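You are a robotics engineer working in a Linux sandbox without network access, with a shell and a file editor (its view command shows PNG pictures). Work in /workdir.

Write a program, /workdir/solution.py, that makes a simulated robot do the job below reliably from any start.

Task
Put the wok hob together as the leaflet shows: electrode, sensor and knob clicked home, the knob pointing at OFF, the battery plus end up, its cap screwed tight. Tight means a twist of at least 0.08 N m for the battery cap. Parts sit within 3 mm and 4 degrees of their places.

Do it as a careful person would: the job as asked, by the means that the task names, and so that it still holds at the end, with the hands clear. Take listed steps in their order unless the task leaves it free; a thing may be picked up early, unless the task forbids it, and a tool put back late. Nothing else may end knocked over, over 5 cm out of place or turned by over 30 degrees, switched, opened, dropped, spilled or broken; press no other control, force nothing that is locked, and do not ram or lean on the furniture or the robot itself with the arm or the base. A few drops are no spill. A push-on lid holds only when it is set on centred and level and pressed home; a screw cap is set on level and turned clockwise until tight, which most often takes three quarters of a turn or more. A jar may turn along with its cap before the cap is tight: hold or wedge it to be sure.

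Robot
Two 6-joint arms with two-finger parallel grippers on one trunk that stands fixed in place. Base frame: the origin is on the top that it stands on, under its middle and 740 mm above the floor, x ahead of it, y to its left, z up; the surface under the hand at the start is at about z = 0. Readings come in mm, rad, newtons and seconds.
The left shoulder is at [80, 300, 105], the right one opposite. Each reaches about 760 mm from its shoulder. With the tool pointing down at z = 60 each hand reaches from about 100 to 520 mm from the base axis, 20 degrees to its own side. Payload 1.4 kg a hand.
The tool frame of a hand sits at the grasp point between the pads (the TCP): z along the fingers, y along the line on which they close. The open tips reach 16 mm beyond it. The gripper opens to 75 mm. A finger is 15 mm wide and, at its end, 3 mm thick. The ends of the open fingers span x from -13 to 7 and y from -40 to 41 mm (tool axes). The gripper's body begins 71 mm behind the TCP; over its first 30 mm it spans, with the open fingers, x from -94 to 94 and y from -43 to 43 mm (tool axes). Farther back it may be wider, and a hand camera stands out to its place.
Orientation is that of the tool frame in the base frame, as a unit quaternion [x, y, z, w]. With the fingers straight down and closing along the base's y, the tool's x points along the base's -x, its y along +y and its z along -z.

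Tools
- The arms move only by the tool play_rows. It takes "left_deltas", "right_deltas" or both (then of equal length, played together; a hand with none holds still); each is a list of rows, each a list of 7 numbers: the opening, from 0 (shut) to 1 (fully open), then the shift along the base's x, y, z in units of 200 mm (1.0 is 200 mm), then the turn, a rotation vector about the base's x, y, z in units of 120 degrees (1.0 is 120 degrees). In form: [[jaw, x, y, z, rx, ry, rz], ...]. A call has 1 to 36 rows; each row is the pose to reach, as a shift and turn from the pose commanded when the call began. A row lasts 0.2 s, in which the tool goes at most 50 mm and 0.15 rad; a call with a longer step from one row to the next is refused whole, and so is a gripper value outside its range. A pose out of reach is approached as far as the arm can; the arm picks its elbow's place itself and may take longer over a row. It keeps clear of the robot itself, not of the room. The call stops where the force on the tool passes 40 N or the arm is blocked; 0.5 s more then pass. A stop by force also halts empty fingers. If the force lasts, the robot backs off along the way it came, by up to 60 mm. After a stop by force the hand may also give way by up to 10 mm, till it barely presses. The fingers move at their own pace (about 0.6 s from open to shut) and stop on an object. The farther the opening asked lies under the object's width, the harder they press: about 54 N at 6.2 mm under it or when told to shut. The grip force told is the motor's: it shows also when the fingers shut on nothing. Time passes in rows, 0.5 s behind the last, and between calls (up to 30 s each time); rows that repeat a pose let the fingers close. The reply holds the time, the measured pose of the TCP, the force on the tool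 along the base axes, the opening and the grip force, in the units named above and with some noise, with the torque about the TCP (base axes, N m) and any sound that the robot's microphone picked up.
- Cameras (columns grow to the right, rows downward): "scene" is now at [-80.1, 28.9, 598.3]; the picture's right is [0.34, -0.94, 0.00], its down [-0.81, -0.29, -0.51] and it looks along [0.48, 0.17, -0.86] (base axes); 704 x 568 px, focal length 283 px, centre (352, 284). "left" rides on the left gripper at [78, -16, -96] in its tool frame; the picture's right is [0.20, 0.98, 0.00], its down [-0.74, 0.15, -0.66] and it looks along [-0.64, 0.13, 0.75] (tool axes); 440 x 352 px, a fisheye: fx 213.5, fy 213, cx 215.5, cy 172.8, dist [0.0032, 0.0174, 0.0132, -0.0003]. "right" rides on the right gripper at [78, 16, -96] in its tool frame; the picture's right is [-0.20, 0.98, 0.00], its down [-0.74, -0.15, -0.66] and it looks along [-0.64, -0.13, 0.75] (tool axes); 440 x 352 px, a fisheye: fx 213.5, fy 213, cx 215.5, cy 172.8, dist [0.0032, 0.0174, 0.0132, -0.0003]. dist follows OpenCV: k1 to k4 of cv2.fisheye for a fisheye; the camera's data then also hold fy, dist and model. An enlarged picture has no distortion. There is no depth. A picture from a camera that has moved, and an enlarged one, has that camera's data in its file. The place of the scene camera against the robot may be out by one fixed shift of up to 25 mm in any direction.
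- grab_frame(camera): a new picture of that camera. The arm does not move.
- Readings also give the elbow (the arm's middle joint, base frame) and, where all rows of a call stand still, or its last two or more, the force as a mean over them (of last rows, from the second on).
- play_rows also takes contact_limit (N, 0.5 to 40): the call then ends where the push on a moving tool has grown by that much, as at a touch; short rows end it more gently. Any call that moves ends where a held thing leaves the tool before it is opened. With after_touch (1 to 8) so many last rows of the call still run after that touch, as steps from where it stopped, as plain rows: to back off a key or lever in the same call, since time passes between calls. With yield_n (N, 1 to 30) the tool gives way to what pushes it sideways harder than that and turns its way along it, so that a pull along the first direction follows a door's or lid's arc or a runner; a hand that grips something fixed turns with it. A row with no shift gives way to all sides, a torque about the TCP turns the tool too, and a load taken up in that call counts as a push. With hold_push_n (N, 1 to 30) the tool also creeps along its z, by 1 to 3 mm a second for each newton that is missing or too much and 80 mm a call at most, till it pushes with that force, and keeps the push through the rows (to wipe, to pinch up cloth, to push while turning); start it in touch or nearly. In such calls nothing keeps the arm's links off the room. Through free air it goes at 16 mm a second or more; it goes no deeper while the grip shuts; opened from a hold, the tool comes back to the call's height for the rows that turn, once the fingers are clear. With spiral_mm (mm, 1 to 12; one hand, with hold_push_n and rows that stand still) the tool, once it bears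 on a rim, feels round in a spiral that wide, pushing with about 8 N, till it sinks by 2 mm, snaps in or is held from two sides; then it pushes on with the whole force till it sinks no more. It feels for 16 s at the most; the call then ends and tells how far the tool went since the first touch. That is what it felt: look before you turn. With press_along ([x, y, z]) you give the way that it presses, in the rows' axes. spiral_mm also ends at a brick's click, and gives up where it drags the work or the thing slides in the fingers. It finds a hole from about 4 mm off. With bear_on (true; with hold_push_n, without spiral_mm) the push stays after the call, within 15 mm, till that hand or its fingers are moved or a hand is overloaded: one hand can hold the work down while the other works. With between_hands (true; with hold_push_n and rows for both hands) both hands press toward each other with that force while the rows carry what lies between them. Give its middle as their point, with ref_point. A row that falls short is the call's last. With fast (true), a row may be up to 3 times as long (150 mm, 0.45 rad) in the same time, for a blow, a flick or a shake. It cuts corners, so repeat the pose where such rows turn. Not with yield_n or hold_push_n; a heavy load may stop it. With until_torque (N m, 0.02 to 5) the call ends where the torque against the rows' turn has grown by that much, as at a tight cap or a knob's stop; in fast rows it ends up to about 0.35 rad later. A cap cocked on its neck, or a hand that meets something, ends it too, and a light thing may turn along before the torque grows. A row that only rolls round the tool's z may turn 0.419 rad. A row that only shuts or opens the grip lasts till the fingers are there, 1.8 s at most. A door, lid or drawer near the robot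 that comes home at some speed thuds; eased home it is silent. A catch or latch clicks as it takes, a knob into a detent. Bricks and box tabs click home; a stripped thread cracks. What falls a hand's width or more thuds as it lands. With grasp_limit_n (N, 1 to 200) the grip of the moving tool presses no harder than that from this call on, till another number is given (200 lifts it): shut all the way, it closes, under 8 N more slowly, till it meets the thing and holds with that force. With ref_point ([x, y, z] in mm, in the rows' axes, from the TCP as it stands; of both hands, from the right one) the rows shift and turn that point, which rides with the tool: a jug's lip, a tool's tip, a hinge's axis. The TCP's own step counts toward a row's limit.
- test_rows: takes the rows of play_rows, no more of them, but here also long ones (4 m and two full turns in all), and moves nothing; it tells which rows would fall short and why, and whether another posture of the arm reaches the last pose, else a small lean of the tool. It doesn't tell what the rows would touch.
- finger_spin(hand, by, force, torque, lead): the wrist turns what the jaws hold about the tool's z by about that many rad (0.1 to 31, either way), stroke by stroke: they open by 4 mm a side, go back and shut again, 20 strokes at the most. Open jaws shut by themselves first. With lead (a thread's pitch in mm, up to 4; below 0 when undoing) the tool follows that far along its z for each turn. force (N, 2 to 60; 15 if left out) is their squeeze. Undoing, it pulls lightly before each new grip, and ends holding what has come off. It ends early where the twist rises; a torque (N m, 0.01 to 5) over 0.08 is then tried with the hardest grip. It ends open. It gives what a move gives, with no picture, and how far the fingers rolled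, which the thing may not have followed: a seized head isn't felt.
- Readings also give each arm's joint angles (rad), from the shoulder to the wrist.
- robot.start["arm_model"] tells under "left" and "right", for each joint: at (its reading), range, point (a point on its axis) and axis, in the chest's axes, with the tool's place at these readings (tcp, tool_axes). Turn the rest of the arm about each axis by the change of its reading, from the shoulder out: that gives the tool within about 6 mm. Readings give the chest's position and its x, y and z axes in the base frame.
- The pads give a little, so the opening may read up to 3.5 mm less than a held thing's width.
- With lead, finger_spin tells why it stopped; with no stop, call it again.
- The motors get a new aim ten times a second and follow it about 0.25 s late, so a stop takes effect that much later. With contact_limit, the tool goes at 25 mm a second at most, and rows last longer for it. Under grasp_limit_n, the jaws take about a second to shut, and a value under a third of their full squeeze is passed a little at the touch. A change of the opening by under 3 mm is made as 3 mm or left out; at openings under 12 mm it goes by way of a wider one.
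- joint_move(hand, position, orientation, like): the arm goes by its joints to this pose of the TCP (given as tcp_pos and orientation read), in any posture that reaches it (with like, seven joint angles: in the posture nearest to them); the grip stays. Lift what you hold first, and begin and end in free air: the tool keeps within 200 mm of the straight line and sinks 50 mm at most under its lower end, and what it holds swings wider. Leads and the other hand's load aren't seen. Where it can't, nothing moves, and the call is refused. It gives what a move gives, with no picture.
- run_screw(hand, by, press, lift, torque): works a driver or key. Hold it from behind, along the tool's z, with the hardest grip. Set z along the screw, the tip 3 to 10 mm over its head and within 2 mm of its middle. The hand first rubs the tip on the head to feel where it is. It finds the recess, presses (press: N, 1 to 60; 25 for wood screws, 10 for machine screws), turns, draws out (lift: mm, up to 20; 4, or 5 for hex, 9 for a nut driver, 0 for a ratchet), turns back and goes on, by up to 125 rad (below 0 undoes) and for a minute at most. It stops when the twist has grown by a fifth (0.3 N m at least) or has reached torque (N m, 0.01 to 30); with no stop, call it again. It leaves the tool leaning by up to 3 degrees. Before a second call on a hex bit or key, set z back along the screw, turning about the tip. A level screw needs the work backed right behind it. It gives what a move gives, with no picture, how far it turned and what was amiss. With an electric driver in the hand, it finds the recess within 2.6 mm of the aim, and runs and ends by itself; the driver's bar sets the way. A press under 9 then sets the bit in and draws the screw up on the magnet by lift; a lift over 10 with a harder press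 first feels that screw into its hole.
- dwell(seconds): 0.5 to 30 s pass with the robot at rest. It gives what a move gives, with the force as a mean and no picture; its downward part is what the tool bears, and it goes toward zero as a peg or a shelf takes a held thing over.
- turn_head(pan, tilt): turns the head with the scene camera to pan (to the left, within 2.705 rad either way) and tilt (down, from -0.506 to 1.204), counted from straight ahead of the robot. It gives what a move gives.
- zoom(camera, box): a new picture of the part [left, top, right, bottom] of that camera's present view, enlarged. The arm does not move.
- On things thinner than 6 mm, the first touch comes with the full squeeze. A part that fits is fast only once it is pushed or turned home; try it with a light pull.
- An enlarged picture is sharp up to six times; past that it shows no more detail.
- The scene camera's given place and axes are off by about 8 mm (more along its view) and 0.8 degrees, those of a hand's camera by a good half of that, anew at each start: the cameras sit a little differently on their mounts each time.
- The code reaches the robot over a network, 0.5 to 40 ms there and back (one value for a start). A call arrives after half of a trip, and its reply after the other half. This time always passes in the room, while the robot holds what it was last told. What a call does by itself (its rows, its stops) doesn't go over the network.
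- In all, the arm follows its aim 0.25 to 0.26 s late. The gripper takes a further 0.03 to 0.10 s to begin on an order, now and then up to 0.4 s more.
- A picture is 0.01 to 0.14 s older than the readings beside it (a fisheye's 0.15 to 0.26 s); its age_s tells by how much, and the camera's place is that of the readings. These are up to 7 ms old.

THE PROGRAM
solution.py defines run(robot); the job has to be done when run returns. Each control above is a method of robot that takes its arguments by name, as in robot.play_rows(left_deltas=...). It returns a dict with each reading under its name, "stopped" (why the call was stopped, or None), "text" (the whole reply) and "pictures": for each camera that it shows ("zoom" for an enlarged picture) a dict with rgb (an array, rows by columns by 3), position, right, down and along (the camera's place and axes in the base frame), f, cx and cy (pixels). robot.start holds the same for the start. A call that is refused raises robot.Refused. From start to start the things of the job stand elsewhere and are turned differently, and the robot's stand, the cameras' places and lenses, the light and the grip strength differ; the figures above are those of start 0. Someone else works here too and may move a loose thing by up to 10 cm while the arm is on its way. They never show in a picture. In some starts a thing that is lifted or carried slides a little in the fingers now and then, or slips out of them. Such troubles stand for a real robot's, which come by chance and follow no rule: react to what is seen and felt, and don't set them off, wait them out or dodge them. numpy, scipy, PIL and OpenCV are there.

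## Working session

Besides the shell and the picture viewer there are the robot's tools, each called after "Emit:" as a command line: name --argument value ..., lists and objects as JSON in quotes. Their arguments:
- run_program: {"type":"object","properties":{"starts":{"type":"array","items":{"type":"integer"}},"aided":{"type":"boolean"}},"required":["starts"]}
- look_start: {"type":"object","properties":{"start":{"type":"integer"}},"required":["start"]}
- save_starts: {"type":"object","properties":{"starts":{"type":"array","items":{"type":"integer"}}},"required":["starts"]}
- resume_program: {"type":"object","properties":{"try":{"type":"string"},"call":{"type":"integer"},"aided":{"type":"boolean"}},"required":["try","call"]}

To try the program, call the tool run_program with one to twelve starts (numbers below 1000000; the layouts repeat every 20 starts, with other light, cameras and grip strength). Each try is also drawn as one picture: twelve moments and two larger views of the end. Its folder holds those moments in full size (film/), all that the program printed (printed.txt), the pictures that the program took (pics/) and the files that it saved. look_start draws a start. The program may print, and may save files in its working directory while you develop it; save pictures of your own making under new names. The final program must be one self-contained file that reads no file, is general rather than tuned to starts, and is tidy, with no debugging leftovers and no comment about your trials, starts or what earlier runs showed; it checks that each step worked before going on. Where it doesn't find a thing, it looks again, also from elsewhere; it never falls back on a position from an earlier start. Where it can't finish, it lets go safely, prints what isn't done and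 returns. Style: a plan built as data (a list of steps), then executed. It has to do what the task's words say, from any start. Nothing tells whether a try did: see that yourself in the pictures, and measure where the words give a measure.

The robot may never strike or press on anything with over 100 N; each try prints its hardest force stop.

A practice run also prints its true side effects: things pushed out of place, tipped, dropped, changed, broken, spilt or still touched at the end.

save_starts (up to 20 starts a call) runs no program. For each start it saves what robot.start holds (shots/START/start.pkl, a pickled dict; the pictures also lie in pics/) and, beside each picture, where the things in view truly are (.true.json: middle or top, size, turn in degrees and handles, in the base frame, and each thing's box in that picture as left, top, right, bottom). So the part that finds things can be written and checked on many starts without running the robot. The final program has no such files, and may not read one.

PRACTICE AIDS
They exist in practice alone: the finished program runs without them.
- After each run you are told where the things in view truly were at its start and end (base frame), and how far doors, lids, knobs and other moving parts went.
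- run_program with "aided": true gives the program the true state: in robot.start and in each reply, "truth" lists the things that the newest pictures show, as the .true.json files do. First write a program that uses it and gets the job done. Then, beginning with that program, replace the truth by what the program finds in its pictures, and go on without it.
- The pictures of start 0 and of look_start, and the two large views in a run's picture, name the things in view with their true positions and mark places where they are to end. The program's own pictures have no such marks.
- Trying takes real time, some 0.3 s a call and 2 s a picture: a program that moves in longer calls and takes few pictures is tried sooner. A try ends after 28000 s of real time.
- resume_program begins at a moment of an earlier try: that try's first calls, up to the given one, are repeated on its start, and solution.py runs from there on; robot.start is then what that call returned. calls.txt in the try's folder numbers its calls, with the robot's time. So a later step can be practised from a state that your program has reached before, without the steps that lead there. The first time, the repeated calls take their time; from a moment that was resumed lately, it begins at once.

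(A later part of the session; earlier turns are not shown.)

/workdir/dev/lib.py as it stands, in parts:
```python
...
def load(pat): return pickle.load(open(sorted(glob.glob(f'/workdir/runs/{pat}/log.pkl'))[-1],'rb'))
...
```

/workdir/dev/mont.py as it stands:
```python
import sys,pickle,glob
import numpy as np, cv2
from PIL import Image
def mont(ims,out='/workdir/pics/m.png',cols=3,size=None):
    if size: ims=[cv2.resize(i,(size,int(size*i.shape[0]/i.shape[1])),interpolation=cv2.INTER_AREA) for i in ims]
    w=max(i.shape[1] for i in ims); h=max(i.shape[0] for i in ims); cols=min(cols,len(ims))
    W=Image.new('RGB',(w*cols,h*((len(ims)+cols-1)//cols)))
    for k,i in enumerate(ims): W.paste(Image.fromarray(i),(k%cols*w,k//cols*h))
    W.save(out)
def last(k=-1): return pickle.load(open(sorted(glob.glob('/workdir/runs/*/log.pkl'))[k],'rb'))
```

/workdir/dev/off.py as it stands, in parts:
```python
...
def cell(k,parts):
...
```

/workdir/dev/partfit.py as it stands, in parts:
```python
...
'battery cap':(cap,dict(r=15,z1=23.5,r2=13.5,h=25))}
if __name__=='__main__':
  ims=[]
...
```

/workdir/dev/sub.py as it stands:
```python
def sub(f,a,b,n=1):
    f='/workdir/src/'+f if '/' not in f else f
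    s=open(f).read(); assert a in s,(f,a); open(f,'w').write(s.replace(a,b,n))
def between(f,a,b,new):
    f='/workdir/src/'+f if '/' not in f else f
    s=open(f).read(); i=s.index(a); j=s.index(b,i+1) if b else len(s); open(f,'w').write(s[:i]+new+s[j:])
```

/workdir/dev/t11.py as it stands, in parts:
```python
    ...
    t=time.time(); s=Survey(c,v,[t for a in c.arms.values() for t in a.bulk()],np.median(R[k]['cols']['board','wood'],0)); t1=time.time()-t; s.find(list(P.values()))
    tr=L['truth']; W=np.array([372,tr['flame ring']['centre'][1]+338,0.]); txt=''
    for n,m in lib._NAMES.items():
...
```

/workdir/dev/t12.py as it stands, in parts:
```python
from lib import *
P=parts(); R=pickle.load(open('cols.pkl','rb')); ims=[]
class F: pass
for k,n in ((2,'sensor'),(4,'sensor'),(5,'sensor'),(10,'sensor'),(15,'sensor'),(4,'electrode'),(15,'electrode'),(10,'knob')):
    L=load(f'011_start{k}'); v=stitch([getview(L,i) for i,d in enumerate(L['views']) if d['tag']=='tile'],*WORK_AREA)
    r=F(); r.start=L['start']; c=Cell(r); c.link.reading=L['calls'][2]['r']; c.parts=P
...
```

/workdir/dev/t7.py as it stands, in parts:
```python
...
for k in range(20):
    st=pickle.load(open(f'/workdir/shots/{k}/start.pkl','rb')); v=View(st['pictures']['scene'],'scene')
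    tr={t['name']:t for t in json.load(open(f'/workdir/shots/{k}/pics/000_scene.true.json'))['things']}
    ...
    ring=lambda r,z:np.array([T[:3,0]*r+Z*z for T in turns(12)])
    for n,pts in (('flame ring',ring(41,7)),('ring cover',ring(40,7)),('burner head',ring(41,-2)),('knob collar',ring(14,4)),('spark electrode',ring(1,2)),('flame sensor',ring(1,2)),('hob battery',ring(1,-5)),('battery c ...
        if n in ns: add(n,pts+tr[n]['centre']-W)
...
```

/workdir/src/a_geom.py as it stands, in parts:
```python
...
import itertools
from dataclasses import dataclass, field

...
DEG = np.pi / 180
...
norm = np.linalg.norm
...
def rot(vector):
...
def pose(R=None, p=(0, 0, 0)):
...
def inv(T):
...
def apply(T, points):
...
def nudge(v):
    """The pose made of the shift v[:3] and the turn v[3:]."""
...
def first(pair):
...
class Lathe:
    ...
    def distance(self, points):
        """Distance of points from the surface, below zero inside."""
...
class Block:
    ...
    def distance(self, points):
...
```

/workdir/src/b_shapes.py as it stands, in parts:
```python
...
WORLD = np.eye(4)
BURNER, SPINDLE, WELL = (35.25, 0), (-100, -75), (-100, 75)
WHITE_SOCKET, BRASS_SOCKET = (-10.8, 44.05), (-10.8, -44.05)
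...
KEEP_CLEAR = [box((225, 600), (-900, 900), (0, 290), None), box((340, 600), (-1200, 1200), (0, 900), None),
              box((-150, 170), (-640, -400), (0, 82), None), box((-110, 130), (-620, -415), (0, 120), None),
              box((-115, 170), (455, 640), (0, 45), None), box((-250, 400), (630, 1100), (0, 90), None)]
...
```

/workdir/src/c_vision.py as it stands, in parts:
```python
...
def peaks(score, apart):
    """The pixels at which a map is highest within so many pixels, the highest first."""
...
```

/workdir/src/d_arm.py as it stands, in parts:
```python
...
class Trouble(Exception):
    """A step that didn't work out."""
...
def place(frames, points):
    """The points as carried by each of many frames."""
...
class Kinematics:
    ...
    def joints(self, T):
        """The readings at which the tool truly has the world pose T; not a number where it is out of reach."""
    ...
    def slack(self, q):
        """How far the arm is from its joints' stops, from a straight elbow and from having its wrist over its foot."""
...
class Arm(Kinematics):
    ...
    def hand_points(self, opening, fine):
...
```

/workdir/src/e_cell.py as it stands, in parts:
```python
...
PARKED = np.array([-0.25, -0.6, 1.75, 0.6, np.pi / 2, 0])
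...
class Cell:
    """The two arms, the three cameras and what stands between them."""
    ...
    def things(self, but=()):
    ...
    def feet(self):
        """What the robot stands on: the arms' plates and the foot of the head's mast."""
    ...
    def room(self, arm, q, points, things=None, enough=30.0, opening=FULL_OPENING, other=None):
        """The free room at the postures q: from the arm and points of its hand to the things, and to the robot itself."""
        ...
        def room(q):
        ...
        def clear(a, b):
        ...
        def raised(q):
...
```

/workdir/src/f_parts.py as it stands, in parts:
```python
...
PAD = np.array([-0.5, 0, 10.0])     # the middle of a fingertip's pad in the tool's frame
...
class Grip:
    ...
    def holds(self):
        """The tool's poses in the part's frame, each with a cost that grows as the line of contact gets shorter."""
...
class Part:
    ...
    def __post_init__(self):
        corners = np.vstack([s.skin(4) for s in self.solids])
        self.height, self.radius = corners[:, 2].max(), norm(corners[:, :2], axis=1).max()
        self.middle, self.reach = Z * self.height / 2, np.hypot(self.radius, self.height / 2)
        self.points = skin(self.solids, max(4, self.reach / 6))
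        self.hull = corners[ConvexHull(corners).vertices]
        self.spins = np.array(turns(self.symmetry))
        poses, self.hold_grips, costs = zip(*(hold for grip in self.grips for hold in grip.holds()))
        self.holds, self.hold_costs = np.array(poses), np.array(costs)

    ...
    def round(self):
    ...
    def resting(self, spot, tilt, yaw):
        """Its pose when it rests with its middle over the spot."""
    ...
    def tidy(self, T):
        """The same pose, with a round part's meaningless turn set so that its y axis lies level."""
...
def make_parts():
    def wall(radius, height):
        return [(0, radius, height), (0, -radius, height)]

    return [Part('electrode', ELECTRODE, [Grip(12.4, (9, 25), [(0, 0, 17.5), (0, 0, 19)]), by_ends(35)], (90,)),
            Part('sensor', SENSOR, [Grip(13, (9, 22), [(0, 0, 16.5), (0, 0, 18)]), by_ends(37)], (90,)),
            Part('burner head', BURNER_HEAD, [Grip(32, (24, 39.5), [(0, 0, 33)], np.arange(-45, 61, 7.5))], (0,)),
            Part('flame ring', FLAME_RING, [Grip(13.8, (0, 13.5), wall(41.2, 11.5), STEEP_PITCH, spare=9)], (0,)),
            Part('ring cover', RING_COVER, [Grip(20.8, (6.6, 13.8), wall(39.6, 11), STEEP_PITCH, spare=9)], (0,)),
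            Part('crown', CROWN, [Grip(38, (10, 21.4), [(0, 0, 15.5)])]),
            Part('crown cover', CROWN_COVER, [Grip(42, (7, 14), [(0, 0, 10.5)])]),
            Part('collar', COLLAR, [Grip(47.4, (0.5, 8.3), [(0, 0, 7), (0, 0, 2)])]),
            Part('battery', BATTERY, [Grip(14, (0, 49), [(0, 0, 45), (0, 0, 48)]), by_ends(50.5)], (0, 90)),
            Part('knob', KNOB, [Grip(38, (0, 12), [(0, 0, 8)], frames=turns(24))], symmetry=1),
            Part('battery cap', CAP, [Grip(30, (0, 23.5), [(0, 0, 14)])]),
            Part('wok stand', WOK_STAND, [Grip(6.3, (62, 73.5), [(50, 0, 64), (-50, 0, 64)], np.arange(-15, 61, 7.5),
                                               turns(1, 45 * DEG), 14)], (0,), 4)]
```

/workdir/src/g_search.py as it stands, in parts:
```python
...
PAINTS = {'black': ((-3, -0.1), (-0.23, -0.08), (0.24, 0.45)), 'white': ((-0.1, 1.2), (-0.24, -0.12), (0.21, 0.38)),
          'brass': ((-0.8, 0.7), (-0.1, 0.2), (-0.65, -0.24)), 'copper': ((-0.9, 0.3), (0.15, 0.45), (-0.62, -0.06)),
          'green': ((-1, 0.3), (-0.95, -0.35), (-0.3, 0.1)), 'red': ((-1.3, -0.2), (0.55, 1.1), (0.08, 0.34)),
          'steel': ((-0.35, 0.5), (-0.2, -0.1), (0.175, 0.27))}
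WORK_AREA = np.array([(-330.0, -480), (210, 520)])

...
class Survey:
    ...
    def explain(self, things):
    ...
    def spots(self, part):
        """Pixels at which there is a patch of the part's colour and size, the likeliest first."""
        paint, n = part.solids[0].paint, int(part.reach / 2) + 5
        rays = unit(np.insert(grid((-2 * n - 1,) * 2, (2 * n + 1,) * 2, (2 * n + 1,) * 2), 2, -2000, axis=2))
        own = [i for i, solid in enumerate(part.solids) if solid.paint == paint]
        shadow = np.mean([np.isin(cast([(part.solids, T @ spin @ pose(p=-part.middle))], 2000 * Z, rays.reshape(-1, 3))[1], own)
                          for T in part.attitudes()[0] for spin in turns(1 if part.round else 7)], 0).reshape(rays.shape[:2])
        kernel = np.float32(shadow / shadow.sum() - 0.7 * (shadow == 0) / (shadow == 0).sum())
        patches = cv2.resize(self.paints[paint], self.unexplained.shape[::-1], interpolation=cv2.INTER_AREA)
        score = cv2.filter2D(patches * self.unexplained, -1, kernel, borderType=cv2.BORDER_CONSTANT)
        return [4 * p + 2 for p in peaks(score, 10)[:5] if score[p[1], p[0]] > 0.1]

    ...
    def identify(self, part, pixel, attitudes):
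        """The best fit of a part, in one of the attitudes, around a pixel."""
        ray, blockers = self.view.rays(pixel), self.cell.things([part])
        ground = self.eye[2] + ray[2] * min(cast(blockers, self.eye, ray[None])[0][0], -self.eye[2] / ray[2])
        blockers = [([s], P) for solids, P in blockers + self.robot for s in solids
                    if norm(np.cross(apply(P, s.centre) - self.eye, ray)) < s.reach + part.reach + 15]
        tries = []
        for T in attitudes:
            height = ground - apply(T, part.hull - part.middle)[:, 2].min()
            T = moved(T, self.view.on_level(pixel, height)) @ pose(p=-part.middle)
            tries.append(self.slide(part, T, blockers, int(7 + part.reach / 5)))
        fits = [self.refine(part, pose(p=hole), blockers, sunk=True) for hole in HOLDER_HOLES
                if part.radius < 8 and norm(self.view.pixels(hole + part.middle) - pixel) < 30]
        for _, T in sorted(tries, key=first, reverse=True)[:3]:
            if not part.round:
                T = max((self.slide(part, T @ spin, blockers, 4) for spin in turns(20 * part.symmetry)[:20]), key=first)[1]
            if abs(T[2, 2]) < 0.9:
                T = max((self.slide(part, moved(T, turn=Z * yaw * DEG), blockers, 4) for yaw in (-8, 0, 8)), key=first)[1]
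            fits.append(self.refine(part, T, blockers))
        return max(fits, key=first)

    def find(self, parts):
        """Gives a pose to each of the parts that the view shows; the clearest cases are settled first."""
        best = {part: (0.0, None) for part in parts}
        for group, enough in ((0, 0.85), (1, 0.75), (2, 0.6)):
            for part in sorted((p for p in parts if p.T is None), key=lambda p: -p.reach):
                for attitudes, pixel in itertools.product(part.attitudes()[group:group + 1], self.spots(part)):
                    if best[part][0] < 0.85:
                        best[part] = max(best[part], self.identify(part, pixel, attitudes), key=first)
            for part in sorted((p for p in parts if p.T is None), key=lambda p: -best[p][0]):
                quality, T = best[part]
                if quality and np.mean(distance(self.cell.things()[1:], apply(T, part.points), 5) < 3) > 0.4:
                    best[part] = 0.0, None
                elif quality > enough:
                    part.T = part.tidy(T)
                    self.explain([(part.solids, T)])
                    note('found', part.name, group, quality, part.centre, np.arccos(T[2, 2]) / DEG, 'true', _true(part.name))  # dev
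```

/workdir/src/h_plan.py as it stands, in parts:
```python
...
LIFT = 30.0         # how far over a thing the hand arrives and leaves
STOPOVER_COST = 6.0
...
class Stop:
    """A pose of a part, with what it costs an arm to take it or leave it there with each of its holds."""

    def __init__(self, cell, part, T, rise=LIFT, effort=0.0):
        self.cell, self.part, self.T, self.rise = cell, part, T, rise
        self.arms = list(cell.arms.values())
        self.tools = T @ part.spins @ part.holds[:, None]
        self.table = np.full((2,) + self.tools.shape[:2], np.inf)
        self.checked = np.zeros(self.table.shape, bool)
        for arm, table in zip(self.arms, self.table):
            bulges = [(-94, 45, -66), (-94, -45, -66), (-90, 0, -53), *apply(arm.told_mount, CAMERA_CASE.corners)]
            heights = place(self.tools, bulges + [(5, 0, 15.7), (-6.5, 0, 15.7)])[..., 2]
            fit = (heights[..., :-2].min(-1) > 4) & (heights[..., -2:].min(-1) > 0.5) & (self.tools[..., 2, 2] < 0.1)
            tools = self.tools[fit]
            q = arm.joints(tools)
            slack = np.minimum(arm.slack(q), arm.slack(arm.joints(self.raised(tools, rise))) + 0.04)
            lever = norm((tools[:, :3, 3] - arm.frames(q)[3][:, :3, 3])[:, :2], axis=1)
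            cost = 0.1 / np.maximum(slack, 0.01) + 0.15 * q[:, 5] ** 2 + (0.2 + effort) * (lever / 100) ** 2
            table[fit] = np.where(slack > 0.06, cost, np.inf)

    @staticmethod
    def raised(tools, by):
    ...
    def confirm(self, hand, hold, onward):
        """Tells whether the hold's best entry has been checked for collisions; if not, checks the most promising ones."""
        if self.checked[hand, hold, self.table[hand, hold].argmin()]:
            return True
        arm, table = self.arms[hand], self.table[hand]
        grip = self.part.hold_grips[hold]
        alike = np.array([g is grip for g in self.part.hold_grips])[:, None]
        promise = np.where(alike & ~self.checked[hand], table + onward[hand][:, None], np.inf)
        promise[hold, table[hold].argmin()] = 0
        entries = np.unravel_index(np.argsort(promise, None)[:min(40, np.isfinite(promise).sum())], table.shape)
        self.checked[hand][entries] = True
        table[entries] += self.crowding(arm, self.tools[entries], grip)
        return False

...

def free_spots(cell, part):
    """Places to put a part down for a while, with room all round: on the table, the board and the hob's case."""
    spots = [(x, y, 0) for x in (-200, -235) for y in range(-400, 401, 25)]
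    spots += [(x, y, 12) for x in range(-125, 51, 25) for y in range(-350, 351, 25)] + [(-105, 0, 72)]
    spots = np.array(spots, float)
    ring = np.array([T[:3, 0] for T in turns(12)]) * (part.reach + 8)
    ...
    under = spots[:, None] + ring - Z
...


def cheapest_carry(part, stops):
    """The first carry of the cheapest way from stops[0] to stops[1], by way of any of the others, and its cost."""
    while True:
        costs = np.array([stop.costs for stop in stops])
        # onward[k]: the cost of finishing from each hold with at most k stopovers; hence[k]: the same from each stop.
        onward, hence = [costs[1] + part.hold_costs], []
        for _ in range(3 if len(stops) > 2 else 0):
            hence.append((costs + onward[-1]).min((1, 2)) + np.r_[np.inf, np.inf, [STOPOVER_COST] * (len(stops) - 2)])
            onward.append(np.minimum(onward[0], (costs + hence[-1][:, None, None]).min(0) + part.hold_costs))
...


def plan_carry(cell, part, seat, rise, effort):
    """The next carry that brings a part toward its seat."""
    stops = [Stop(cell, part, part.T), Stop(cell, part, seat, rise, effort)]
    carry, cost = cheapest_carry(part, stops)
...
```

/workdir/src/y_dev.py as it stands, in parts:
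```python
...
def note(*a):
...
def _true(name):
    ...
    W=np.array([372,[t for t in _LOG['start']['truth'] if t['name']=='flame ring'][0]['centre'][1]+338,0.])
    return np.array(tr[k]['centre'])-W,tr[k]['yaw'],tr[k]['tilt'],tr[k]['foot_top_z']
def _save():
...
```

View /workdir/pics/m.png

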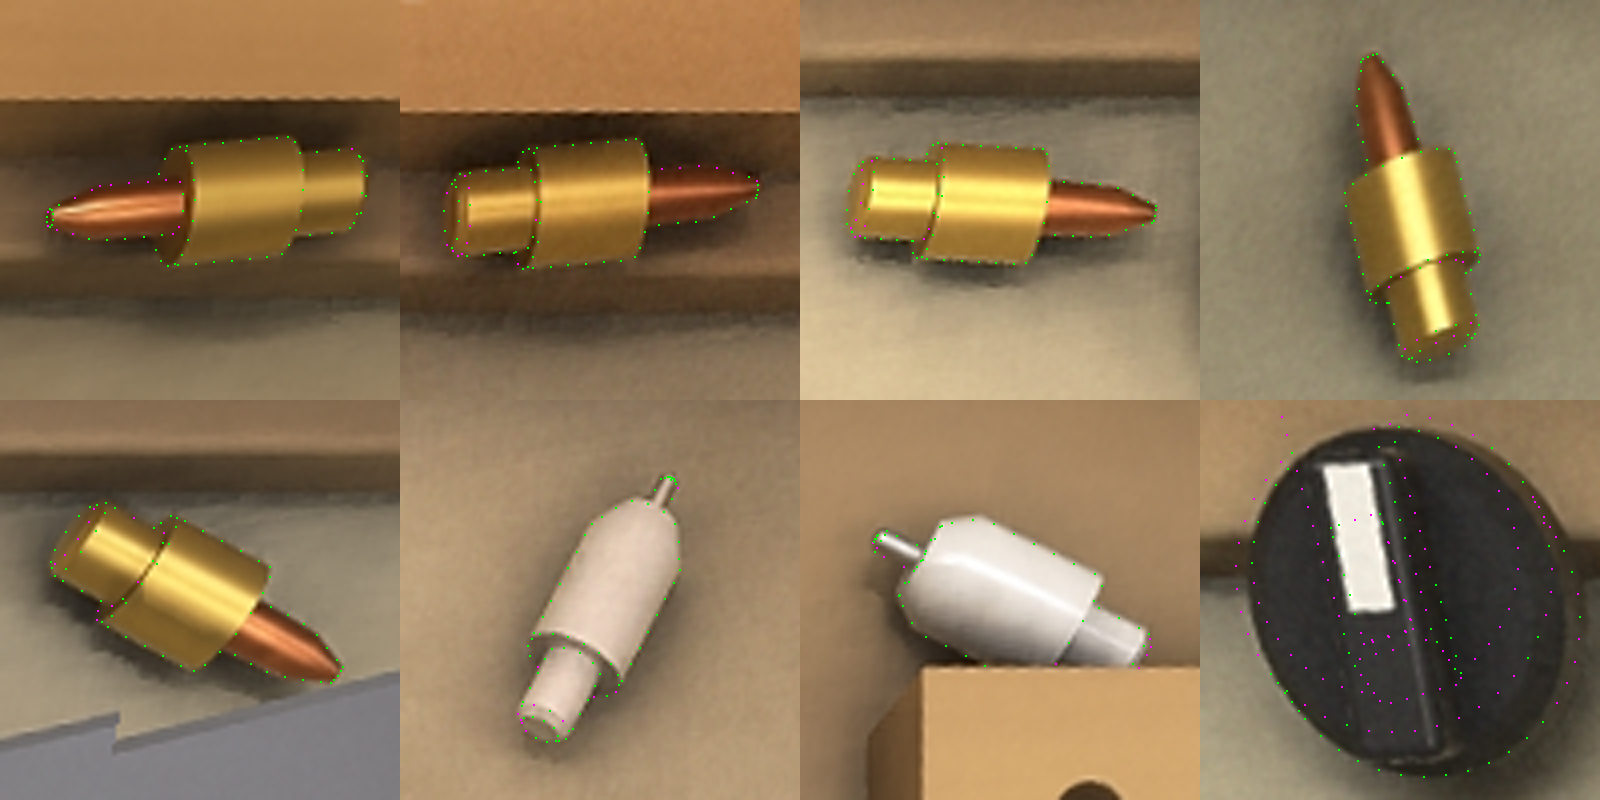

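```bash
cd /workdir/dev; cat > p1.py <<'E'
from sub import *
between('g_search.py','    def find(self',None,'''    def find(self, parts):
        """Gives a pose to each of the parts that the view shows; the clearest cases are settled first."""
        best = {part: (0.0, None) for part in parts}

        def accept(part, enough):
            quality, T = best[part]
            if quality > 0 and np.mean(distance(self.cell.things()[1:], apply(T, part.points), 5) < 2) > 0.5:
                best[part] = 0.0, None
            elif quality > enough:
                part.T = part.tidy(T)
                self.explain([(part.solids, T)])
                note('found', part.name, group, quality, part.centre, np.arccos(T[2, 2]) / DEG, 'true', _true(part.name))  # dev

        for group in range(3):
            for part in sorted((p for p in parts if p.T is None), key=lambda p: -p.reach):
                for attitudes, pixel in itertools.product(part.attitudes()[group:group + 1], self.spots(part)):
                    if best[part][0] <= CLEAR_FIT:
                        best[part] = max(best[part], self.identify(part, pixel, attitudes), key=first)
                accept(part, CLEAR_FIT)
        for part in sorted((p for p in parts if p.T is None), key=lambda p: -best[p][0]):
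            accept(part, FAIR_FIT)


''')
sub('g_search.py','WORK_AREA =','CLEAR_FIT, FAIR_FIT = 0.8, 0.6\nWORK_AREA =')
sub('g_search.py','- 0.7 * (shadow == 0)','- (shadow == 0)')
sub('g_search.py','peaks(score, 10)[:5] if score[p[1], p[0]] > 0.1','peaks(score, int(4 + part.reach / 3))[:int(2 + 110 / part.reach)] if score[p[1], p[0]] > 0.15')
sub('g_search.py','''        for _, T in sorted(tries, key=first, reverse=True)[:3]:
''','''        for _, T in sorted((t for t in tries if t[0] > 0.22), key=first, reverse=True)[:3]:
''')
sub('g_search.py','return max(fits, key=first)','return max(fits, key=first, default=(0.0, None))')
sub('g_search.py',"'brass': ((-0.8, 0.7), (-0.1, 0.2)","'brass': ((-0.8, 0.9), (-0.13, 0.2)")
sub('g_search.py',"'copper': ((-0.9, 0.3), (0.15, 0.45)","'copper': ((-0.9, 0.5), (0.15, 0.5)")
E
python3 p1.py; (python3 t11.py 2 4 5 6 7 > o1 & python3 t11.py 10 11 12 15 17 >o2; wait; cat o1 o2)
```

```text
2 0.2 9.5s  | electr g0 0.85 e0.8 t-3 | sensor g2 0.80 e0.7 t0 1.04 1.17 1.15 1.25 1.11 1.08 0.93 | knob g1 0.92 e0.8 t2 y-0 1.09 | wok st g0 0.89 e0.2 t0 y0
4 0.2 4.6s  0.99 0.89 1.04 1.14 1.16 1.34 1.06 | collar g1 1.08 e0.6 t-0 0.87 | knob g0 0.92 e0.7 t1 y-2 0.94 | wok st g0 0.90 e0.3 t0 y0
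5 0.2 23.8s  0.91 0.94 1.02 1.22 1.13 1.30 1.09 1.01 0.99 | knob NONE | battery cap NONE | wok st g0 0.92 e0.2 t0 y-0
6 0.2 4.6s  0.91 0.81 1.08 1.19 1.16 1.32 1.10 1.05 0.91 | knob g0 0.99 e0.7 t1 y-1 | batter g1 0.95 e1.5 t-2 | wok st g0 0.93 e0.2 t0 y0
7 0.2 5.6s  | electr g0 0.91 e0.7 t-4 1.03 0.93 1.17 1.14 1.19 0.99 1.08 0.97 | knob g0 1.00 e0.7 t1 y0 1.13 | wok st g0 0.89 e0.1 t0 y0
10 0.2 19.4s  0.84 0.90 0.96 1.17 1.16 | crown g0 1.10 e1.3 t-3 | crown cover NONE 1.09 0.95 | knob g2 0.71 e0.5 t-1 y2 1.07 | wok st g0 0.87 e0.1 t0 y0
11 0.2 9.1s  | electr g0 0.93 e0.9 t-2 | sensor g2 0.68 e1.6 t-7 0.97 1.16 1.19 1.29 1.09 | collar g1 1.02 e0.8 t-0 0.94 | knob NONE 1.11 | wok st g0 0.96 e0.3 t0 y0
12 0.2 13.8s  0.94 0.98 0.94 1.15 1.21 1.28 1.09 1.13 0.85 | knob g2 0.74 e0.8 t-1 y-0 1.07 | wok st g0 0.84 e0.4 t0 y-0
15 0.2 20.1s  | electr g0 0.85 e0.9 t3 0.94 0.91 1.17 1.11 1.13 | crown cover NONE 1.06 | battery NONE | knob NONE | battery cap NONE | wok st g0 0.91 e0.3 t0 y0
17 0.2 1.8s  0.88 1.05 1.01 1.17 1.13 1.24 1.08 1.06 0.98 | knob g0 1.00 e0.7 t1 y-1 1.08 | wok st g0 0.90 e0.2 t0 y0
```

```bash
cd /workdir/dev; cat > p1.py <<'E'
from sub import *
sub('h_plan.py','''    def __init__(self, cell, part, T, rise=LIFT, effort=0.0):
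''','''    def __init__(self, cell, part, T, rise=LIFT, effort=0.0, slant=95):
''')
sub('h_plan.py',''' & (self.tools[..., 2, 2] < 0.1)
''','''
            fit &= self.tools[..., 2, 2] < -np.cos(slant * DEG)
''')
sub('h_plan.py','''    while True:
        costs = np.array([stop.costs for stop in stops])
''','''    tolls = [np.inf, np.inf] + [STOPOVER_COST + sum(norm(stop.T[:3, 3] - end.T[:3, 3]) for end in stops[:2]) / 300
                                for stop in stops[2:]]
    while True:
        costs = np.array([stop.costs for stop in stops])
''')
sub('h_plan.py','np.r_[np.inf, np.inf, [STOPOVER_COST] * (len(stops) - 2)])','tolls)')
sub('h_plan.py','def plan_carry(cell, part, seat, rise, effort):','def plan_carry(cell, part, seat):')
sub('h_plan.py','"""The next carry that brings a part toward its seat."""','"""The next carry that brings a part toward the stop that is its seat."""')
sub('h_plan.py','Stop(cell, part, seat, rise, effort)]','seat]')
E
python3 p1.py; cat > off.py <<'E'
from lib import *
import json,lib
NAMES=lib._NAMES
class Fake: pass
R=pickle.load(open('cols.pkl','rb'))
def cell(k,parts):
    r=Fake(); r.start=pickle.load(open(f'/workdir/shots/{k}/start.pkl','rb')); c=Cell(r)
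    tr={t['name']:t for f in glob.glob(f'/workdir/shots/{k}/pics/*.true.json') for t in json.load(open(f))['things']}
    if k in R: tr={**load(f'011_start{k}')['truth'],**tr}
    tr.setdefault('battery cap',dict(centre=[160,400,13],yaw=0,tilt=0)); tr.setdefault('hob battery',dict(centre=[170,-370,25],yaw=0,tilt=0))
    W=np.array([372,tr['flame ring']['centre'][1]+338,0.])
    for a in c.arms.values(): a.stand=pose(p=-W)
    c.parts={p.name:p for p in parts}
    for n,m in NAMES.items():
        t=tr[n]; p=c.parts[m]; p.seated=False; yaw=t['yaw']+(90*np.random.randint(4) if t['tilt']>60 and t['foot_top_z'][0]<8 else 90 if m=='knob' else 0)
        p.T=p.tidy(pose(rot(Z*yaw*DEG)@rot(Y*t['tilt']*DEG),np.array(t['centre'])-W)@pose(p=-p.middle)); p.t=t
        if k in R and t['tilt']>3 and R[k]['res'][m][0]>.5: p.T=p.tidy(R[k]['res'][m][1])
        if t['tilt']==90: p.T[2,3]=(12 if t['foot_top_z'][0]>8 else 0)+p.radius
    return c
SEATS={'electrode':((*WHITE_SOCKET,79),29,.5),'sensor':((*BRASS_SOCKET,79),29,.5),'burner head':((*BURNER,80),32,0),'flame ring':((*BURNER,98),40,0),'ring cover':((*BURNER,105.5),35,0),'crown':((*BURNER,110),30,0),'crown cover':((*BURNER,125),27,0),'collar':((*SPINDLE,72),42,0),'battery':((*WELL,44),55,0),'knob':((*SPINDLE,81),33,.5),'battery cap':((*WELL,72),40,0,2),'wok stand':((*BURNER,72),85,0)}
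if __name__=='__main__':
    import sys
    parts=make_parts()
    out=[]
    def note(*a): out.append(a)
    lib.note=note
    for k in map(int,sys.argv[1:]):
        c=cell(k,parts); txt=f'start {k}:'
        for n,(s,*d) in SEATS.items():
            t=time.time(); out.clear(); p=c.parts[n]
            try: plan_carry(c,p,Stop(c,p,pose(p=s),*d))
            except Trouble as x: txt+=f'\n   !! {x} {p.centre} {p.T[:3,2]}'
            if out: o=out[-1]; txt+=f" {n[:6]} {o[2]:.0f}"+('' if len(o[3])==1 and o[2]<9 else str(o[3]).replace("'",'').replace(' ',''))+(' %.0fs'%(time.time()-t) if time.time()-t>15 else '')+';'
            p.T=pose(p=s)
        print(txt,flush=True)
E
(python3 off.py 0 1 2 3 4 5 6 7 8 9 > o1 & python3 off.py 10 11 12 13 14 15 16 17 18 19 >o2; wait; cat o1 o2)
```

```text
start 0: electr 6; sensor 17[(L,-30,37,3.7,[-86.0,-0.0,78.0]),(R,60,13,1.2,)]; burner 1; flame  5; ring c 2; crown 1; crown  2; collar 2; batter 2; knob 4; batter 1; wok st 1;
start 1: electr 13[(R,-82,12.4,0.8,[-235.0,-32.0,6.0]),(L,68,12.4,0.9,)]; sensor 13[(R,-90,13,0.7,[-106.0,-175.0,18.0]),(L,52,13,1.3,)]; burner 1; flame  5; ring c 2; crown 1; crown  2; collar 2; batter 2; knob 13[(R,45,38,1.7,[-105.0,0.0,72.0]),(R,23,38,1.1,)]; batter 1; wok st 1;
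start 2: electr 16[(R,30,35,3.1,[-88.0,-0.0,78.0]),(R,52,12.4,1.0,)];
   !! no hold brings the sensor to its seat [-151.47 -276.17   18.45] [-0.09  1.   -0.  ] burner 1; flame  4; ring c 2; crown 1; crown  5; collar 3; batter 2; knob 2; batter 1; wok st 1;
start 3: electr 4; sensor 5; burner 1; flame  5; ring c 2; crown 1; crown  2; collar 2; batter 2; knob 2; batter 1; wok st 1;
start 4: electr 13[(L,98,12.4,0.8,[-235.0,-32.0,6.0]),(L,68,12.4,0.9,)];
   !! no hold brings the sensor to its seat [-149.58 -280.3    18.2 ] [ 0.09 -1.   -0.02] burner 1; flame  5; ring c 2; crown 1; crown  2; collar 3; batter 2; knob 12[(L,-22,38,1.4,[-105.0,0.0,72.0]),(L,15,38,1.1,)]; batter 1; wok st 1;
start 5: electr 6; sensor 15[(R,-90,13,1.1,[-82.0,-175.0,18.0]),(L,52,13,1.3,)]; burner 1; flame  5; ring c 2; crown 1; crown  2; collar 2; batter 2; knob 4; batter 1; wok st 2;
start 6: electr 4; sensor 15[(R,90,13,1.2,[-13.0,-237.0,18.0]),(R,68,13,1.2,)]; burner 1; flame  5; ring c 2; crown 1; crown  2; collar 2; batter 2; knob 5; batter 20[(L,105,30,0.7,[-125.0,188.0,27.0]),(L,52,30,0.6,[-100.0,325.0,12.0]),(L,0,30,0.6,)]; wok st 1;
start 7: electr 5; sensor 1; burner 1; flame  4; ring c 2; crown 1;
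   !! no hold brings the crown cover to its seat [-188. -354.    8.] [0. 0. 1.] collar 3; batter 2; knob 3; batter 1; wok st 2;
start 8: electr 5; sensor 14[(R,-90,13,0.7,[-248.0,-237.0,6.0]),(R,75,13,1.1,)]; burner 1; flame  5; ring c 2; crown 1; crown  2; collar 3; batter 2; knob 2; batter 1; wok st 1;
start 9: electr 14[(L,-82,12.4,0.8,[-117.0,-12.0,78.0]),(L,68,12.4,0.9,)]; sensor 16[(R,-90,13,1.0,[-187.0,-238.0,6.0]),(R,68,13,1.2,)]; burner 1; flame  4; ring c 2; crown 1;
   !! no hold brings the crown cover to its seat [-196. -348.    8.] [0. 0. 1.] collar 3; batter 2; knob 2; batter 1; wok st 2;
start 10: electr 7; sensor 14[(R,90,13,1.2,[-187.0,-238.0,6.0]),(R,68,13,1.2,)]; burner 1; flame  4; ring c 2; crown 1;
   !! no hold brings the crown cover to its seat [-205. -365.    8.] [0. 0. 1.] collar 3; batter 2; knob 2; batter 2; wok st 2;
start 11:
   !! no hold brings the electrode to its seat [-166.28 -171.83    7.81] [-0.41 -0.91  0.09] sensor 4; burner 1; flame  4; ring c 2; crown 1; crown  2; collar 4; batter 1; knob 3; batter 1; wok st 1;
start 12: electr 4; sensor 13[(R,-82,13,0.8,[-235.0,-132.0,6.0]),(L,68,13,1.2,)]; burner 1; flame  4; ring c 2; crown 1; crown  2; collar 3; batter 1; knob 2; batter 1; wok st 1;
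start 13:
   !! no hold brings the electrode to its seat [-166.  -260.     6.2] [-0.41 -0.91  0.  ] sensor 6; burner 1; flame  5; ring c 2; crown 1; crown  2; collar 2; batter 2; knob 13[(R,45,38,1.7,[-105.0,0.0,72.0]),(R,23,38,1.1,)]; batter 1; wok st 1;
start 14: electr 13[(R,-90,12.4,0.7,[-108.0,-175.0,18.0]),(L,60,12.4,0.9,)]; sensor 2; burner 1; flame  5; ring c 2; crown 1; crown  2; collar 2; batter 2; knob 12[(R,45,38,1.7,[-105.0,0.0,72.0]),(L,15,38,1.1,)]; batter 1; wok st 1;
start 15:
   !! no hold brings the electrode to its seat [ -94.14 -249.38   16.94] [ 0.5   0.86 -0.07]
   !! no hold brings the sensor to its seat [-171.43 -310.7     6.31] [-0.46 -0.89 -0.01] burner 1; flame  3; ring c 2; crown 1; crown  5; collar 3; batter 2; knob 2; batter 2; wok st 2;
start 16: electr 5; sensor 17[(L,90,13,1.4,[-118.0,13.0,78.0]),(R,68,13,1.2,)]; burner 1; flame  5; ring c 2; crown 1; crown  2; collar 2; batter 2; knob 2; batter 1; wok st 1;
start 17: electr 5;
   !! no hold brings the sensor to its seat [-213.44 -316.45    6.52] [-0.65 -0.76  0.  ] burner 1; flame  4; ring c 2; crown 1; crown  2; collar 3; batter 3; knob 2; batter 1; wok st 2;
start 18:
   !! no hold brings the electrode to its seat [-167.  -229.     6.2] [0.33 0.95 0.  ] sensor 6; burner 1; flame  5; ring c 2; crown 1; crown  14[(R,-38,42,1.4,[-100.0,-175.0,12.0]),(L,15,42,1.2,)]; collar 2; batter 2; knob 12[(R,45,38,1.7,[-105.0,0.0,72.0]),(L,15,38,1.1,)]; batter 1; wok st 1;
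start 19: electr 5; sensor 5; burner 1; flame  4; ring c 2; crown 1;
   !! no hold brings the crown cover to its seat [-188. -335.    8.] [0. 0. 1.] collar 3; batter 3; knob 2; batter 2; wok st 2;
```

```bash
cd /workdir/dev; cat > t13.py <<'E'
from off import *
import sys
parts=make_parts()
def diag(k,n):
    c=cell(k,parts)
    for m,(s,*d) in SEATS.items():
        if m==n: break
        c.parts[m].T=pose(p=s)
    p=c.parts[n]; st=Stop(c,p,p.T); print(k,n,p.centre,p.T[:3,2])
    things=c.things()+[(KEEP_CLEAR,WORLD)]
    for a,tab in zip(st.arms,st.table):
      for g in p.grips:
        I=np.nonzero(np.isfinite(tab)&np.array([x is g for x in p.hold_grips])[:,None]); tools=st.tools[I]
        if not len(tools): continue
        pts=a.hand_points(g.width+g.spare,True); tips=pts[:,2]>-15; R=[]
        for rise in (0,30):
            at=st.raised(tools,rise); e=place(at,pts[tips]); R.append([np.minimum(distance(things,e,5),e[...,2]).min(1),*c.room(a,a.joints(at),pts[~tips],things,12,g.width+g.spare,PARKED)])
        R=np.min(R,0); s=np.min([(R[0]-.6)*3,R[1]-4,R[2]-5],0)
        for i in np.argsort(-s)[:2]:
            h=p.holds[I[0][i]]; print('   ',a.hand,g.width,len(tools),'pitch %.0f'%(np.arctan2(-h[2,0],-h[2,2])/DEG),'z',tools[i][:3,2],'y',tools[i][:3,1],R[:,i])
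for k,n in eval(sys.argv[1]): diag(k,n)
E
python3 t13.py "[(7,'crown cover'),(9,'crown cover'),(10,'crown cover'),(2,'sensor'),(4,'sensor'),(15,'sensor'),(17,'sensor'),(15,'electrode'),(13,'electrode')]"
```

```text
7 crown cover [-188. -354.    8.] [0. 0. 1.]
    left 42 16 pitch 45 z [-0.18 -0.68 -0.71] y [ 0.97 -0.26  0.  ] [1.18 4.36 3.97]
    left 42 16 pitch 45 z [-0.18 -0.68 -0.71] y [ 0.97 -0.26  0.  ] [1.33 3.62 3.87]
    right 42 687 pitch -15 z [-0.13 -0.22 -0.97] y [-0.87  0.5   0.  ] [0.07 3.45 6.67]
    right 42 687 pitch -7 z [-0.09 -0.09 -0.99] y [-0.71  0.71  0.  ] [ 1.77  1.73 11.08]
9 crown cover [-196. -348.    8.] [0. 0. 1.]
    left 42 20 pitch 45 z [-0.18 -0.68 -0.71] y [ 0.97 -0.26  0.  ] [ 5.    6.32 -5.27]
    left 42 20 pitch 45 z [-0.18 -0.68 -0.71] y [ 0.97 -0.26  0.  ] [ 4.28  6.47 -5.44]
    right 42 670 pitch -15 z [-0.18 -0.18 -0.97] y [-0.71  0.71  0.  ] [5.   3.46 9.56]
    right 42 670 pitch -7 z [-0.09 -0.09 -0.99] y [-0.71  0.71  0.  ] [5.   8.48 4.35]
10 crown cover [-205. -365.    8.] [0. 0. 1.]
    left 42 16 pitch 45 z [-0.18 -0.68 -0.71] y [ 0.97 -0.26  0.  ] [  5.    12.   -10.42]
    left 42 16 pitch 45 z [-0.18 -0.68 -0.71] y [ 0.97 -0.26  0.  ] [  4.28  12.   -10.66]
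    right 42 659 pitch -22 z [-0.27 -0.27 -0.92] y [-0.71  0.71  0.  ] [5.   0.86 6.12]
    right 42 659 pitch -22 z [-0.27 -0.27 -0.92] y [-0.71  0.71  0.  ] [5.   0.76 6.47]
2 sensor [-151.47 -276.17   18.45] [-0.09  1.   -0.  ]
    left 13 330 pitch -60 z [ 0.65 -0.44 -0.61] y [0.7  0.07 0.71] [-1.95 12.   -2.23]
    left 13 330 pitch -60 z [ 0.65 -0.44 -0.61] y [0.7  0.07 0.71] [-1.95 12.   -0.88]
    left 37 20 pitch -30 z [ 0.5   0.04 -0.87] y [ 0.09 -1.    0.  ] [  0.49  12.   -42.36]
    left 37 20 pitch -15 z [ 0.5   0.04 -0.87] y [ 0.09 -1.    0.  ] [  0.49  12.   -42.36]
    right 13 761 pitch 90 z [ 0.5   0.04 -0.87] y [-0.86 -0.08 -0.5 ] [-3.12 12.   14.36]
    right 13 761 pitch 90 z [ 0.5   0.04 -0.87] y [-0.86 -0.08 -0.5 ] [-3.12 12.   13.16]
    right 37 120 pitch -30 z [ 0.7   0.06 -0.71] y [-0.09  1.   -0.  ] [ 0.49 12.   11.85]
    right 37 120 pitch -15 z [ 0.7   0.06 -0.71] y [-0.09  1.   -0.  ] [ 0.49 12.   11.85]
4 sensor [-149.58 -280.3    18.2 ] [ 0.09 -1.   -0.02]
    left 13 435 pitch 113 z [ 0.69 -0.31 -0.66] y [0.71 0.06 0.71] [-1.72 12.   16.38]
    left 13 435 pitch 113 z [ 0.69 -0.31 -0.66] y [0.71 0.06 0.71] [-1.74 12.   16.48]
    left 37 120 pitch -30 z [-0.    0.02 -1.  ] y [ 0.09 -1.   -0.02] [-1.5  12.   53.92]
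    left 37 120 pitch 0 z [-0.    0.02 -1.  ] y [ 0.09 -1.   -0.02] [-1.5  12.   53.92]
    right 13 760 pitch -75 z [ 0.65  0.33 -0.68] y [-0.71 -0.06 -0.71] [-1.45  8.14 -1.64]
    right 13 760 pitch -75 z [ 0.65  0.33 -0.68] y [-0.71 -0.06 -0.71] [-1.47  8.48 -1.72]
    right 37 140 pitch -30 z [ 0.5   0.06 -0.87] y [ 0.09 -1.   -0.02] [-1.53 12.    7.76]
    right 37 140 pitch 0 z [ 0.5   0.06 -0.87] y [ 0.09 -1.   -0.02] [-1.53 12.    7.76]
15 sensor [-171.43 -310.7     6.31] [-0.46 -0.89 -0.01]
    left 13 60 pitch 135 z [-0.16 -0.71 -0.69] y [ 0.86 -0.45  0.26] [-2.07 -2.99 -5.91]
    left 13 60 pitch 135 z [-0.16 -0.71 -0.69] y [ 0.86 -0.45  0.26] [-2.09 -3.01 -6.6 ]
    right 13 450 pitch -52 z [ 0.28  0.55 -0.79] y [-0.89  0.46  0.  ] [0.59 4.28 5.88]
    right 13 450 pitch 82 z [ 0.06  0.13 -0.99] y [ 0.89 -0.46  0.  ] [0.55 8.06 7.24]
    right 37 60 pitch -30 z [ 0.    0.01 -1.  ] y [0.46 0.89 0.01] [-3.58  3.4  -0.93]
    right 37 60 pitch -15 z [ 0.    0.01 -1.  ] y [0.46 0.89 0.01] [-3.58  3.4  -0.93]
17 sensor [-213.44 -316.45    6.52] [-0.65 -0.76  0.  ]
    left 13 124 pitch 135 z [-0.32 -0.66 -0.68] y [ 0.74 -0.62  0.26] [-1.91 -4.87 -4.65]
    left 13 124 pitch 135 z [-0.32 -0.66 -0.68] y [ 0.74 -0.62  0.26] [-2.73 -4.05 -5.5 ]
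    left 37 5 pitch -15 z [ 0.54 -0.46 -0.71] y [ 0.65  0.76 -0.  ] [  1.12  12.   -38.54]
    left 37 5 pitch 0 z [ 0.54 -0.46 -0.71] y [ 0.65  0.76 -0.  ] [  1.12  12.   -38.54]
    right 13 568 pitch -97 z [-0.28  0.06 -0.96] y [-0.74  0.62  0.26] [0.51 9.37 5.27]
    right 13 568 pitch -97 z [-0.28  0.06 -0.96] y [-0.74  0.62  0.26] [0.51 9.36 6.6 ]
    right 37 70 pitch -15 z [-0.2   0.17 -0.97] y [ 0.65  0.76 -0.  ] [ 2.91 -9.43  1.79]
    right 37 70 pitch 30 z [-0.2   0.17 -0.97] y [ 0.65  0.76 -0.  ] [ 2.91 -9.43  1.79]
15 electrode [ -94.14 -249.38   16.94] [ 0.5   0.86 -0.07]
    left 12.4 144 pitch -75 z [ 0.26 -0.52 -0.82] y [ 0.77 -0.41  0.5 ] [-5.93 -8.01 25.37]
    left 12.4 144 pitch -75 z [ 0.26 -0.52 -0.82] y [ 0.77 -0.41  0.5 ] [-6.04 -9.3  26.55]
    left 35 20 pitch 30 z [ 0.58 -0.4  -0.71] y [ 0.5   0.86 -0.07] [-5.84  8.07 24.02]
    left 35 20 pitch -30 z [ 0.58 -0.4  -0.71] y [ 0.5   0.86 -0.07] [-5.84  8.07 24.02]
    right 12.4 759 pitch 90 z [-0.26  0.07 -0.96] y [-0.82  0.51  0.26] [ -1.09  12.   103.76]
    right 12.4 759 pitch 82 z [-0.32 -0.04 -0.95] y [-0.82  0.51  0.26] [-1.19 12.   98.64]
    right 35 140 pitch -30 z [-0.46  0.2  -0.86] y [ 0.5   0.86 -0.07] [-4.14  2.96 86.11]
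    right 35 140 pitch -15 z [-0.46  0.2  -0.86] y [ 0.5   0.86 -0.07] [-4.14  2.96 86.11]
13 electrode [-166.  -260.     6.2] [-0.91  0.41  0.  ]
    left 12.4 278 pitch -52 z [ 0.56 -0.25 -0.79] y [0.41 0.91 0.  ] [ 1.14 12.   16.82]
    left 12.4 278 pitch -45 z [ 0.65 -0.29 -0.71] y [0.41 0.91 0.  ] [ 0.83 12.   13.48]
    left 35 45 pitch -30 z [-0.11 -0.24 -0.97] y [ 0.91 -0.41 -0.  ] [-5.35  5.25 80.96]
    left 35 45 pitch -15 z [-0.11 -0.24 -0.97] y [ 0.91 -0.41 -0.  ] [-5.35  5.25 80.96]
    right 12.4 484 pitch 68 z [ 0.35 -0.16 -0.92] y [-0.41 -0.91  0.  ] [ 1.96 12.   25.69]
    right 12.4 484 pitch 75 z [ 0.24 -0.11 -0.97] y [-0.41 -0.91  0.  ] [ 1.93 12.   54.12]
    right 35 59 pitch 0 z [ 0.11  0.24 -0.97] y [-0.91  0.41  0.  ] [-5.44  5.24 21.43]
    right 35 59 pitch -30 z [ 0.11  0.24 -0.97] y [-0.91  0.41  0.  ] [-5.44  5.24 21.43]
```

```bash
cd /workdir/dev; cat > p1.py <<'E'
from sub import *
between('h_plan.py','        table[entries] += self.crowding','def free_spots','''        ease = self.ease(arm, self.tools[entries], grip, 0)
        table[entries] += np.where(ease.min(0) > 0, 1.5 * (np.maximum(1 - ease, 0) ** 2).sum(0), np.inf)
        return False

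    def ease(self, arm, tools, grip, hopeless):
        """The room, at these poses and on the way out, for fingertips, hand and arm: 0 is just enough, 1 is ample."""
        cell, part, opening = self.cell, self.part, grip.width + grip.spare
        points = arm.hand_points(opening, True)
        tips = points[:, 2] > -15
        own, others = [(part.solids, self.T)], cell.things([part]) + cell.feet() + [(KEEP_CLEAR, WORLD)]
        ease = np.ones((3, len(tools)))
        for rise in (0, 6, 14, self.rise):
            left = np.flatnonzero(ease.min(0) > hopeless)
            if not len(left):
                break
            at = self.raised(tools[left], rise)
            ends = place(at, points[tips])
            rooms = [(np.min([distance(others, ends, 3) - 0.6, distance(own, ends, 3), 2 * ends[..., 2] - 1], (0, 2))) / 2]
            if rise in (0, self.rise):
                hand, body = cell.room(arm, arm.joints(at), points[~tips], own + others, 12, opening, PARKED)
                rooms += [(hand - 4) / 8, (body - 5) / 15]
            ease[:len(rooms), left] = np.minimum(ease[:len(rooms), left], np.nan_to_num(rooms, nan=-9))
        return ease

    def squeeze_in(self):
        """For a part in a tight spot: the roomiest of holds that are a little askew, with the fingers barely open."""
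        random, found = np.random.default_rng(0), []
        limits = np.r_[3.5, 2.5, 1, np.array([8, 6, 12]) * DEG]
        for (hand, arm), grip in itertools.product(enumerate(self.arms), self.part.grips):
            tools = self.tools[self.reachable[hand] & np.array([g is grip for g in self.part.hold_grips])[:, None]]
            if not len(tools):
                continue
            grip = replace(grip, spare=6)
            tools, askew = random.choice(tools, 300), np.zeros((300, 6))
            for stride in (0.5, 0.5, 0.3, 0.2, 0.1):
                askew = np.clip(askew + stride * random.normal(size=askew.shape), -1, 1)
                tried = tools @ pose(p=PAD) @ np.array([nudge(v * limits) for v in askew]) @ pose(p=-PAD)
                merit = self.ease(arm, tried, grip, -2).min(0) - 0.1 * (askew ** 2).sum(1)
                merit[np.minimum(*(arm.slack(arm.joints(self.raised(tried, by))) for by in (0, self.rise))) < 0.03] = -9
                best = np.tile(np.argsort(-merit)[:15], 8)
                top, tool, tools, askew = merit[best[0]], tried[best[0]], tools[best], askew[best]
            note('squeeze', arm.hand, grip.width, top, askew[0])  # dev
            if top > -0.6:
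                found.append((hand, (inv(self.T) @ tool, grip, 4 + grip.cost - 6 * top)))
        return found


''')
sub('h_plan.py','''            table[fit] = np.where(slack > 0.06, cost, np.inf)
''','''            table[fit] = np.where(slack > 0.06, cost, np.inf)
        self.reachable = np.isfinite(self.table)
''')
between('h_plan.py','def plan_carry',None,'''def stopovers(cell, part):
    stops = []
    for spot, tilt in itertools.product(free_spots(cell, part), part.rests):
        if tilt == part.rests[0] or part.T[2, 2] < np.cos((tilt - 40) * DEG):
            yaws = range(0, 360, 45) if tilt == 90 else range(0, 360 // part.symmetry, 30)
            stops += [Stop(cell, part, part.resting(spot, tilt * DEG, yaw * DEG)) for yaw in yaws]
    return stops


def plan_carry(cell, part, *seat):
    """The next carry that brings a part toward its seat, which is given as for a Stop."""
    part.set_holds()
    source = Stop(cell, part, part.T)
    stops = [source, Stop(cell, part, *seat)]
    carry, cost = cheapest_carry(part, stops)
    if cost > STOPOVER_COST + 6:
        carry, cost = cheapest_carry(part, stops + stopovers(cell, part))
    if carry is None:
        tight, regular = source.squeeze_in(), len(part.holds)
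        part.set_holds([hold for _, hold in tight])
        stops = [Stop(cell, part, part.T), Stop(cell, part, *seat)]
        stops[0].table[:], stops[0].checked[:], stops[1].table[:, regular:] = np.inf, True, np.inf
        for number, (hand, _) in enumerate(tight, regular):
            stops[0].table[hand, number, 0] = 0
        carry, cost = cheapest_carry(part, stops + stopovers(cell, part))
    if carry is None:
        raise Trouble(f'no hold brings the {part.name} to its seat')
    return carry


''')
sub('f_parts.py','''        poses, self.hold_grips, costs = zip(*(hold for grip in self.grips for hold in grip.holds()))
''','''        self.regular_holds = [hold for grip in self.grips for hold in grip.holds()]
        self.set_holds()

    def set_holds(self, more=()):
        poses, self.hold_grips, costs = zip(*self.regular_holds, *more)
''')
sub('a_geom.py','import dataclass, field','import dataclass, field, replace')
sub('./off.py','plan_carry(c,p,Stop(c,p,pose(p=s),*d))','plan_carry(c,p,pose(p=s),*d)')
sub('./off.py',"if out: o=out[-1]","sq=[(o[1][0],o[2],round(float(o[3]),2)) for o in out if o[0]=='squeeze']; txt+=f' SQ{sq}' if sq else ''\n            if out and out[-1][0]!='squeeze' and (sq or len(out[-1][3])>2): o=out[-1]")
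sub('./off.py',"90*np.random.randint(4)","90*np.random.randint(4) if k not in (13,18) else -90 if k==13 else 90) if 0 else ((90*np.random.randint(4) if k not in (13,18) or m!='electrode' else -90)")
E
python3 p1.py; sed -i 's/yaw=t\[.yaw.\]+(90\*np.random.randint(4) if k not in (13,18) else -90 if k==13 else 90) if 0 else (/yaw=t["yaw"]+(/' off.py
(python3 off.py 0 2 4 6 7 9 10 > o1 & python3 off.py 11 13 15 17 18 19 >o2; wait; cat o1 o2)
```

```text
start 0:
start 2: SQ[('l', 13, -0.04), ('l', 37, -0.66), ('r', 13, -0.23), ('r', 37, 0.8)] sensor 12[(R,-77,37,0.7,[-200.0,-294.0,6.0]),(R,68,13,0.9,)] 16s;
start 4: SQ[('l', 13, -0.48), ('l', 37, 0.89), ('r', 13, -0.55), ('r', 37, 0.44)] sensor 12[(L,-95,37,0.1,[-235.0,-218.0,6.0]),(R,68,13,0.9,)] 18s;
start 6: batter 20[(L,105,30,0.7,[-125.0,188.0,27.0]),(L,52,30,0.6,[-100.0,325.0,12.0]),(L,0,30,0.6,)];
start 7: SQ[('l', 42, 0.48), ('r', 42, 0.38)] crown  11[(L,45,42,1.1,[-200.0,-225.0,0.0]),(L,30,42,1.1,)];
start 9: SQ[('l', 42, 0.39), ('r', 42, 0.09)] crown  12[(L,47,42,1.7,[-200.0,-225.0,0.0]),(L,30,42,1.1,)];
start 10: SQ[('l', 42, 0.02), ('r', 42, -0.1)] crown  15[(R,-24,42,4.6,[-200.0,-225.0,0.0]),(L,30,42,1.1,)];
start 11: SQ[('l', 12.4, 0.73), ('l', 35, 0.47), ('r', 12.4, 0.64), ('r', 35, 0.83)] electr 11[(L,85,12.4,-0.4,[-235.0,-132.0,6.0]),(L,68,12.4,0.9,)] 15s;
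start 13: SQ[('l', 12.4, 0.62), ('l', 35, 0.52), ('r', 12.4, 0.11), ('r', 35, 0.85)] electr 12[(L,88,12.4,0.3,[-235.0,-32.0,6.0]),(L,68,12.4,0.9,)] 16s;
start 15: SQ[('l', 12.4, -1.68), ('l', 35, -0.74), ('r', 12.4, 0.7), ('r', 35, 0.71)] electr 12[(R,96,12.4,-0.2,[-117.0,-12.0,78.0]),(L,68,12.4,0.9,)] 16s; SQ[('l', 13, -0.14), ('r', 13, 0.64), ('r', 37, -0.39)] sensor 12[(R,-62,13,0.1,[-50.0,-182.0,18.0]),(R,68,13,1.2,)];
start 17:
start 18: SQ[('l', 12.4, 0.77), ('l', 35, 0.85), ('r', 12.4, 0.61), ('r', 35, 0.95)] electr 11[(L,94,12.4,-0.6,[-235.0,-32.0,6.0]),(L,68,12.4,0.9,)] 15s;
start 19: SQ[('l', 42, 0.51), ('r', 42, 0.45)] crown  11[(L,44,42,0.9,[-200.0,-225.0,0.0]),(L,30,42,1.1,)];
```

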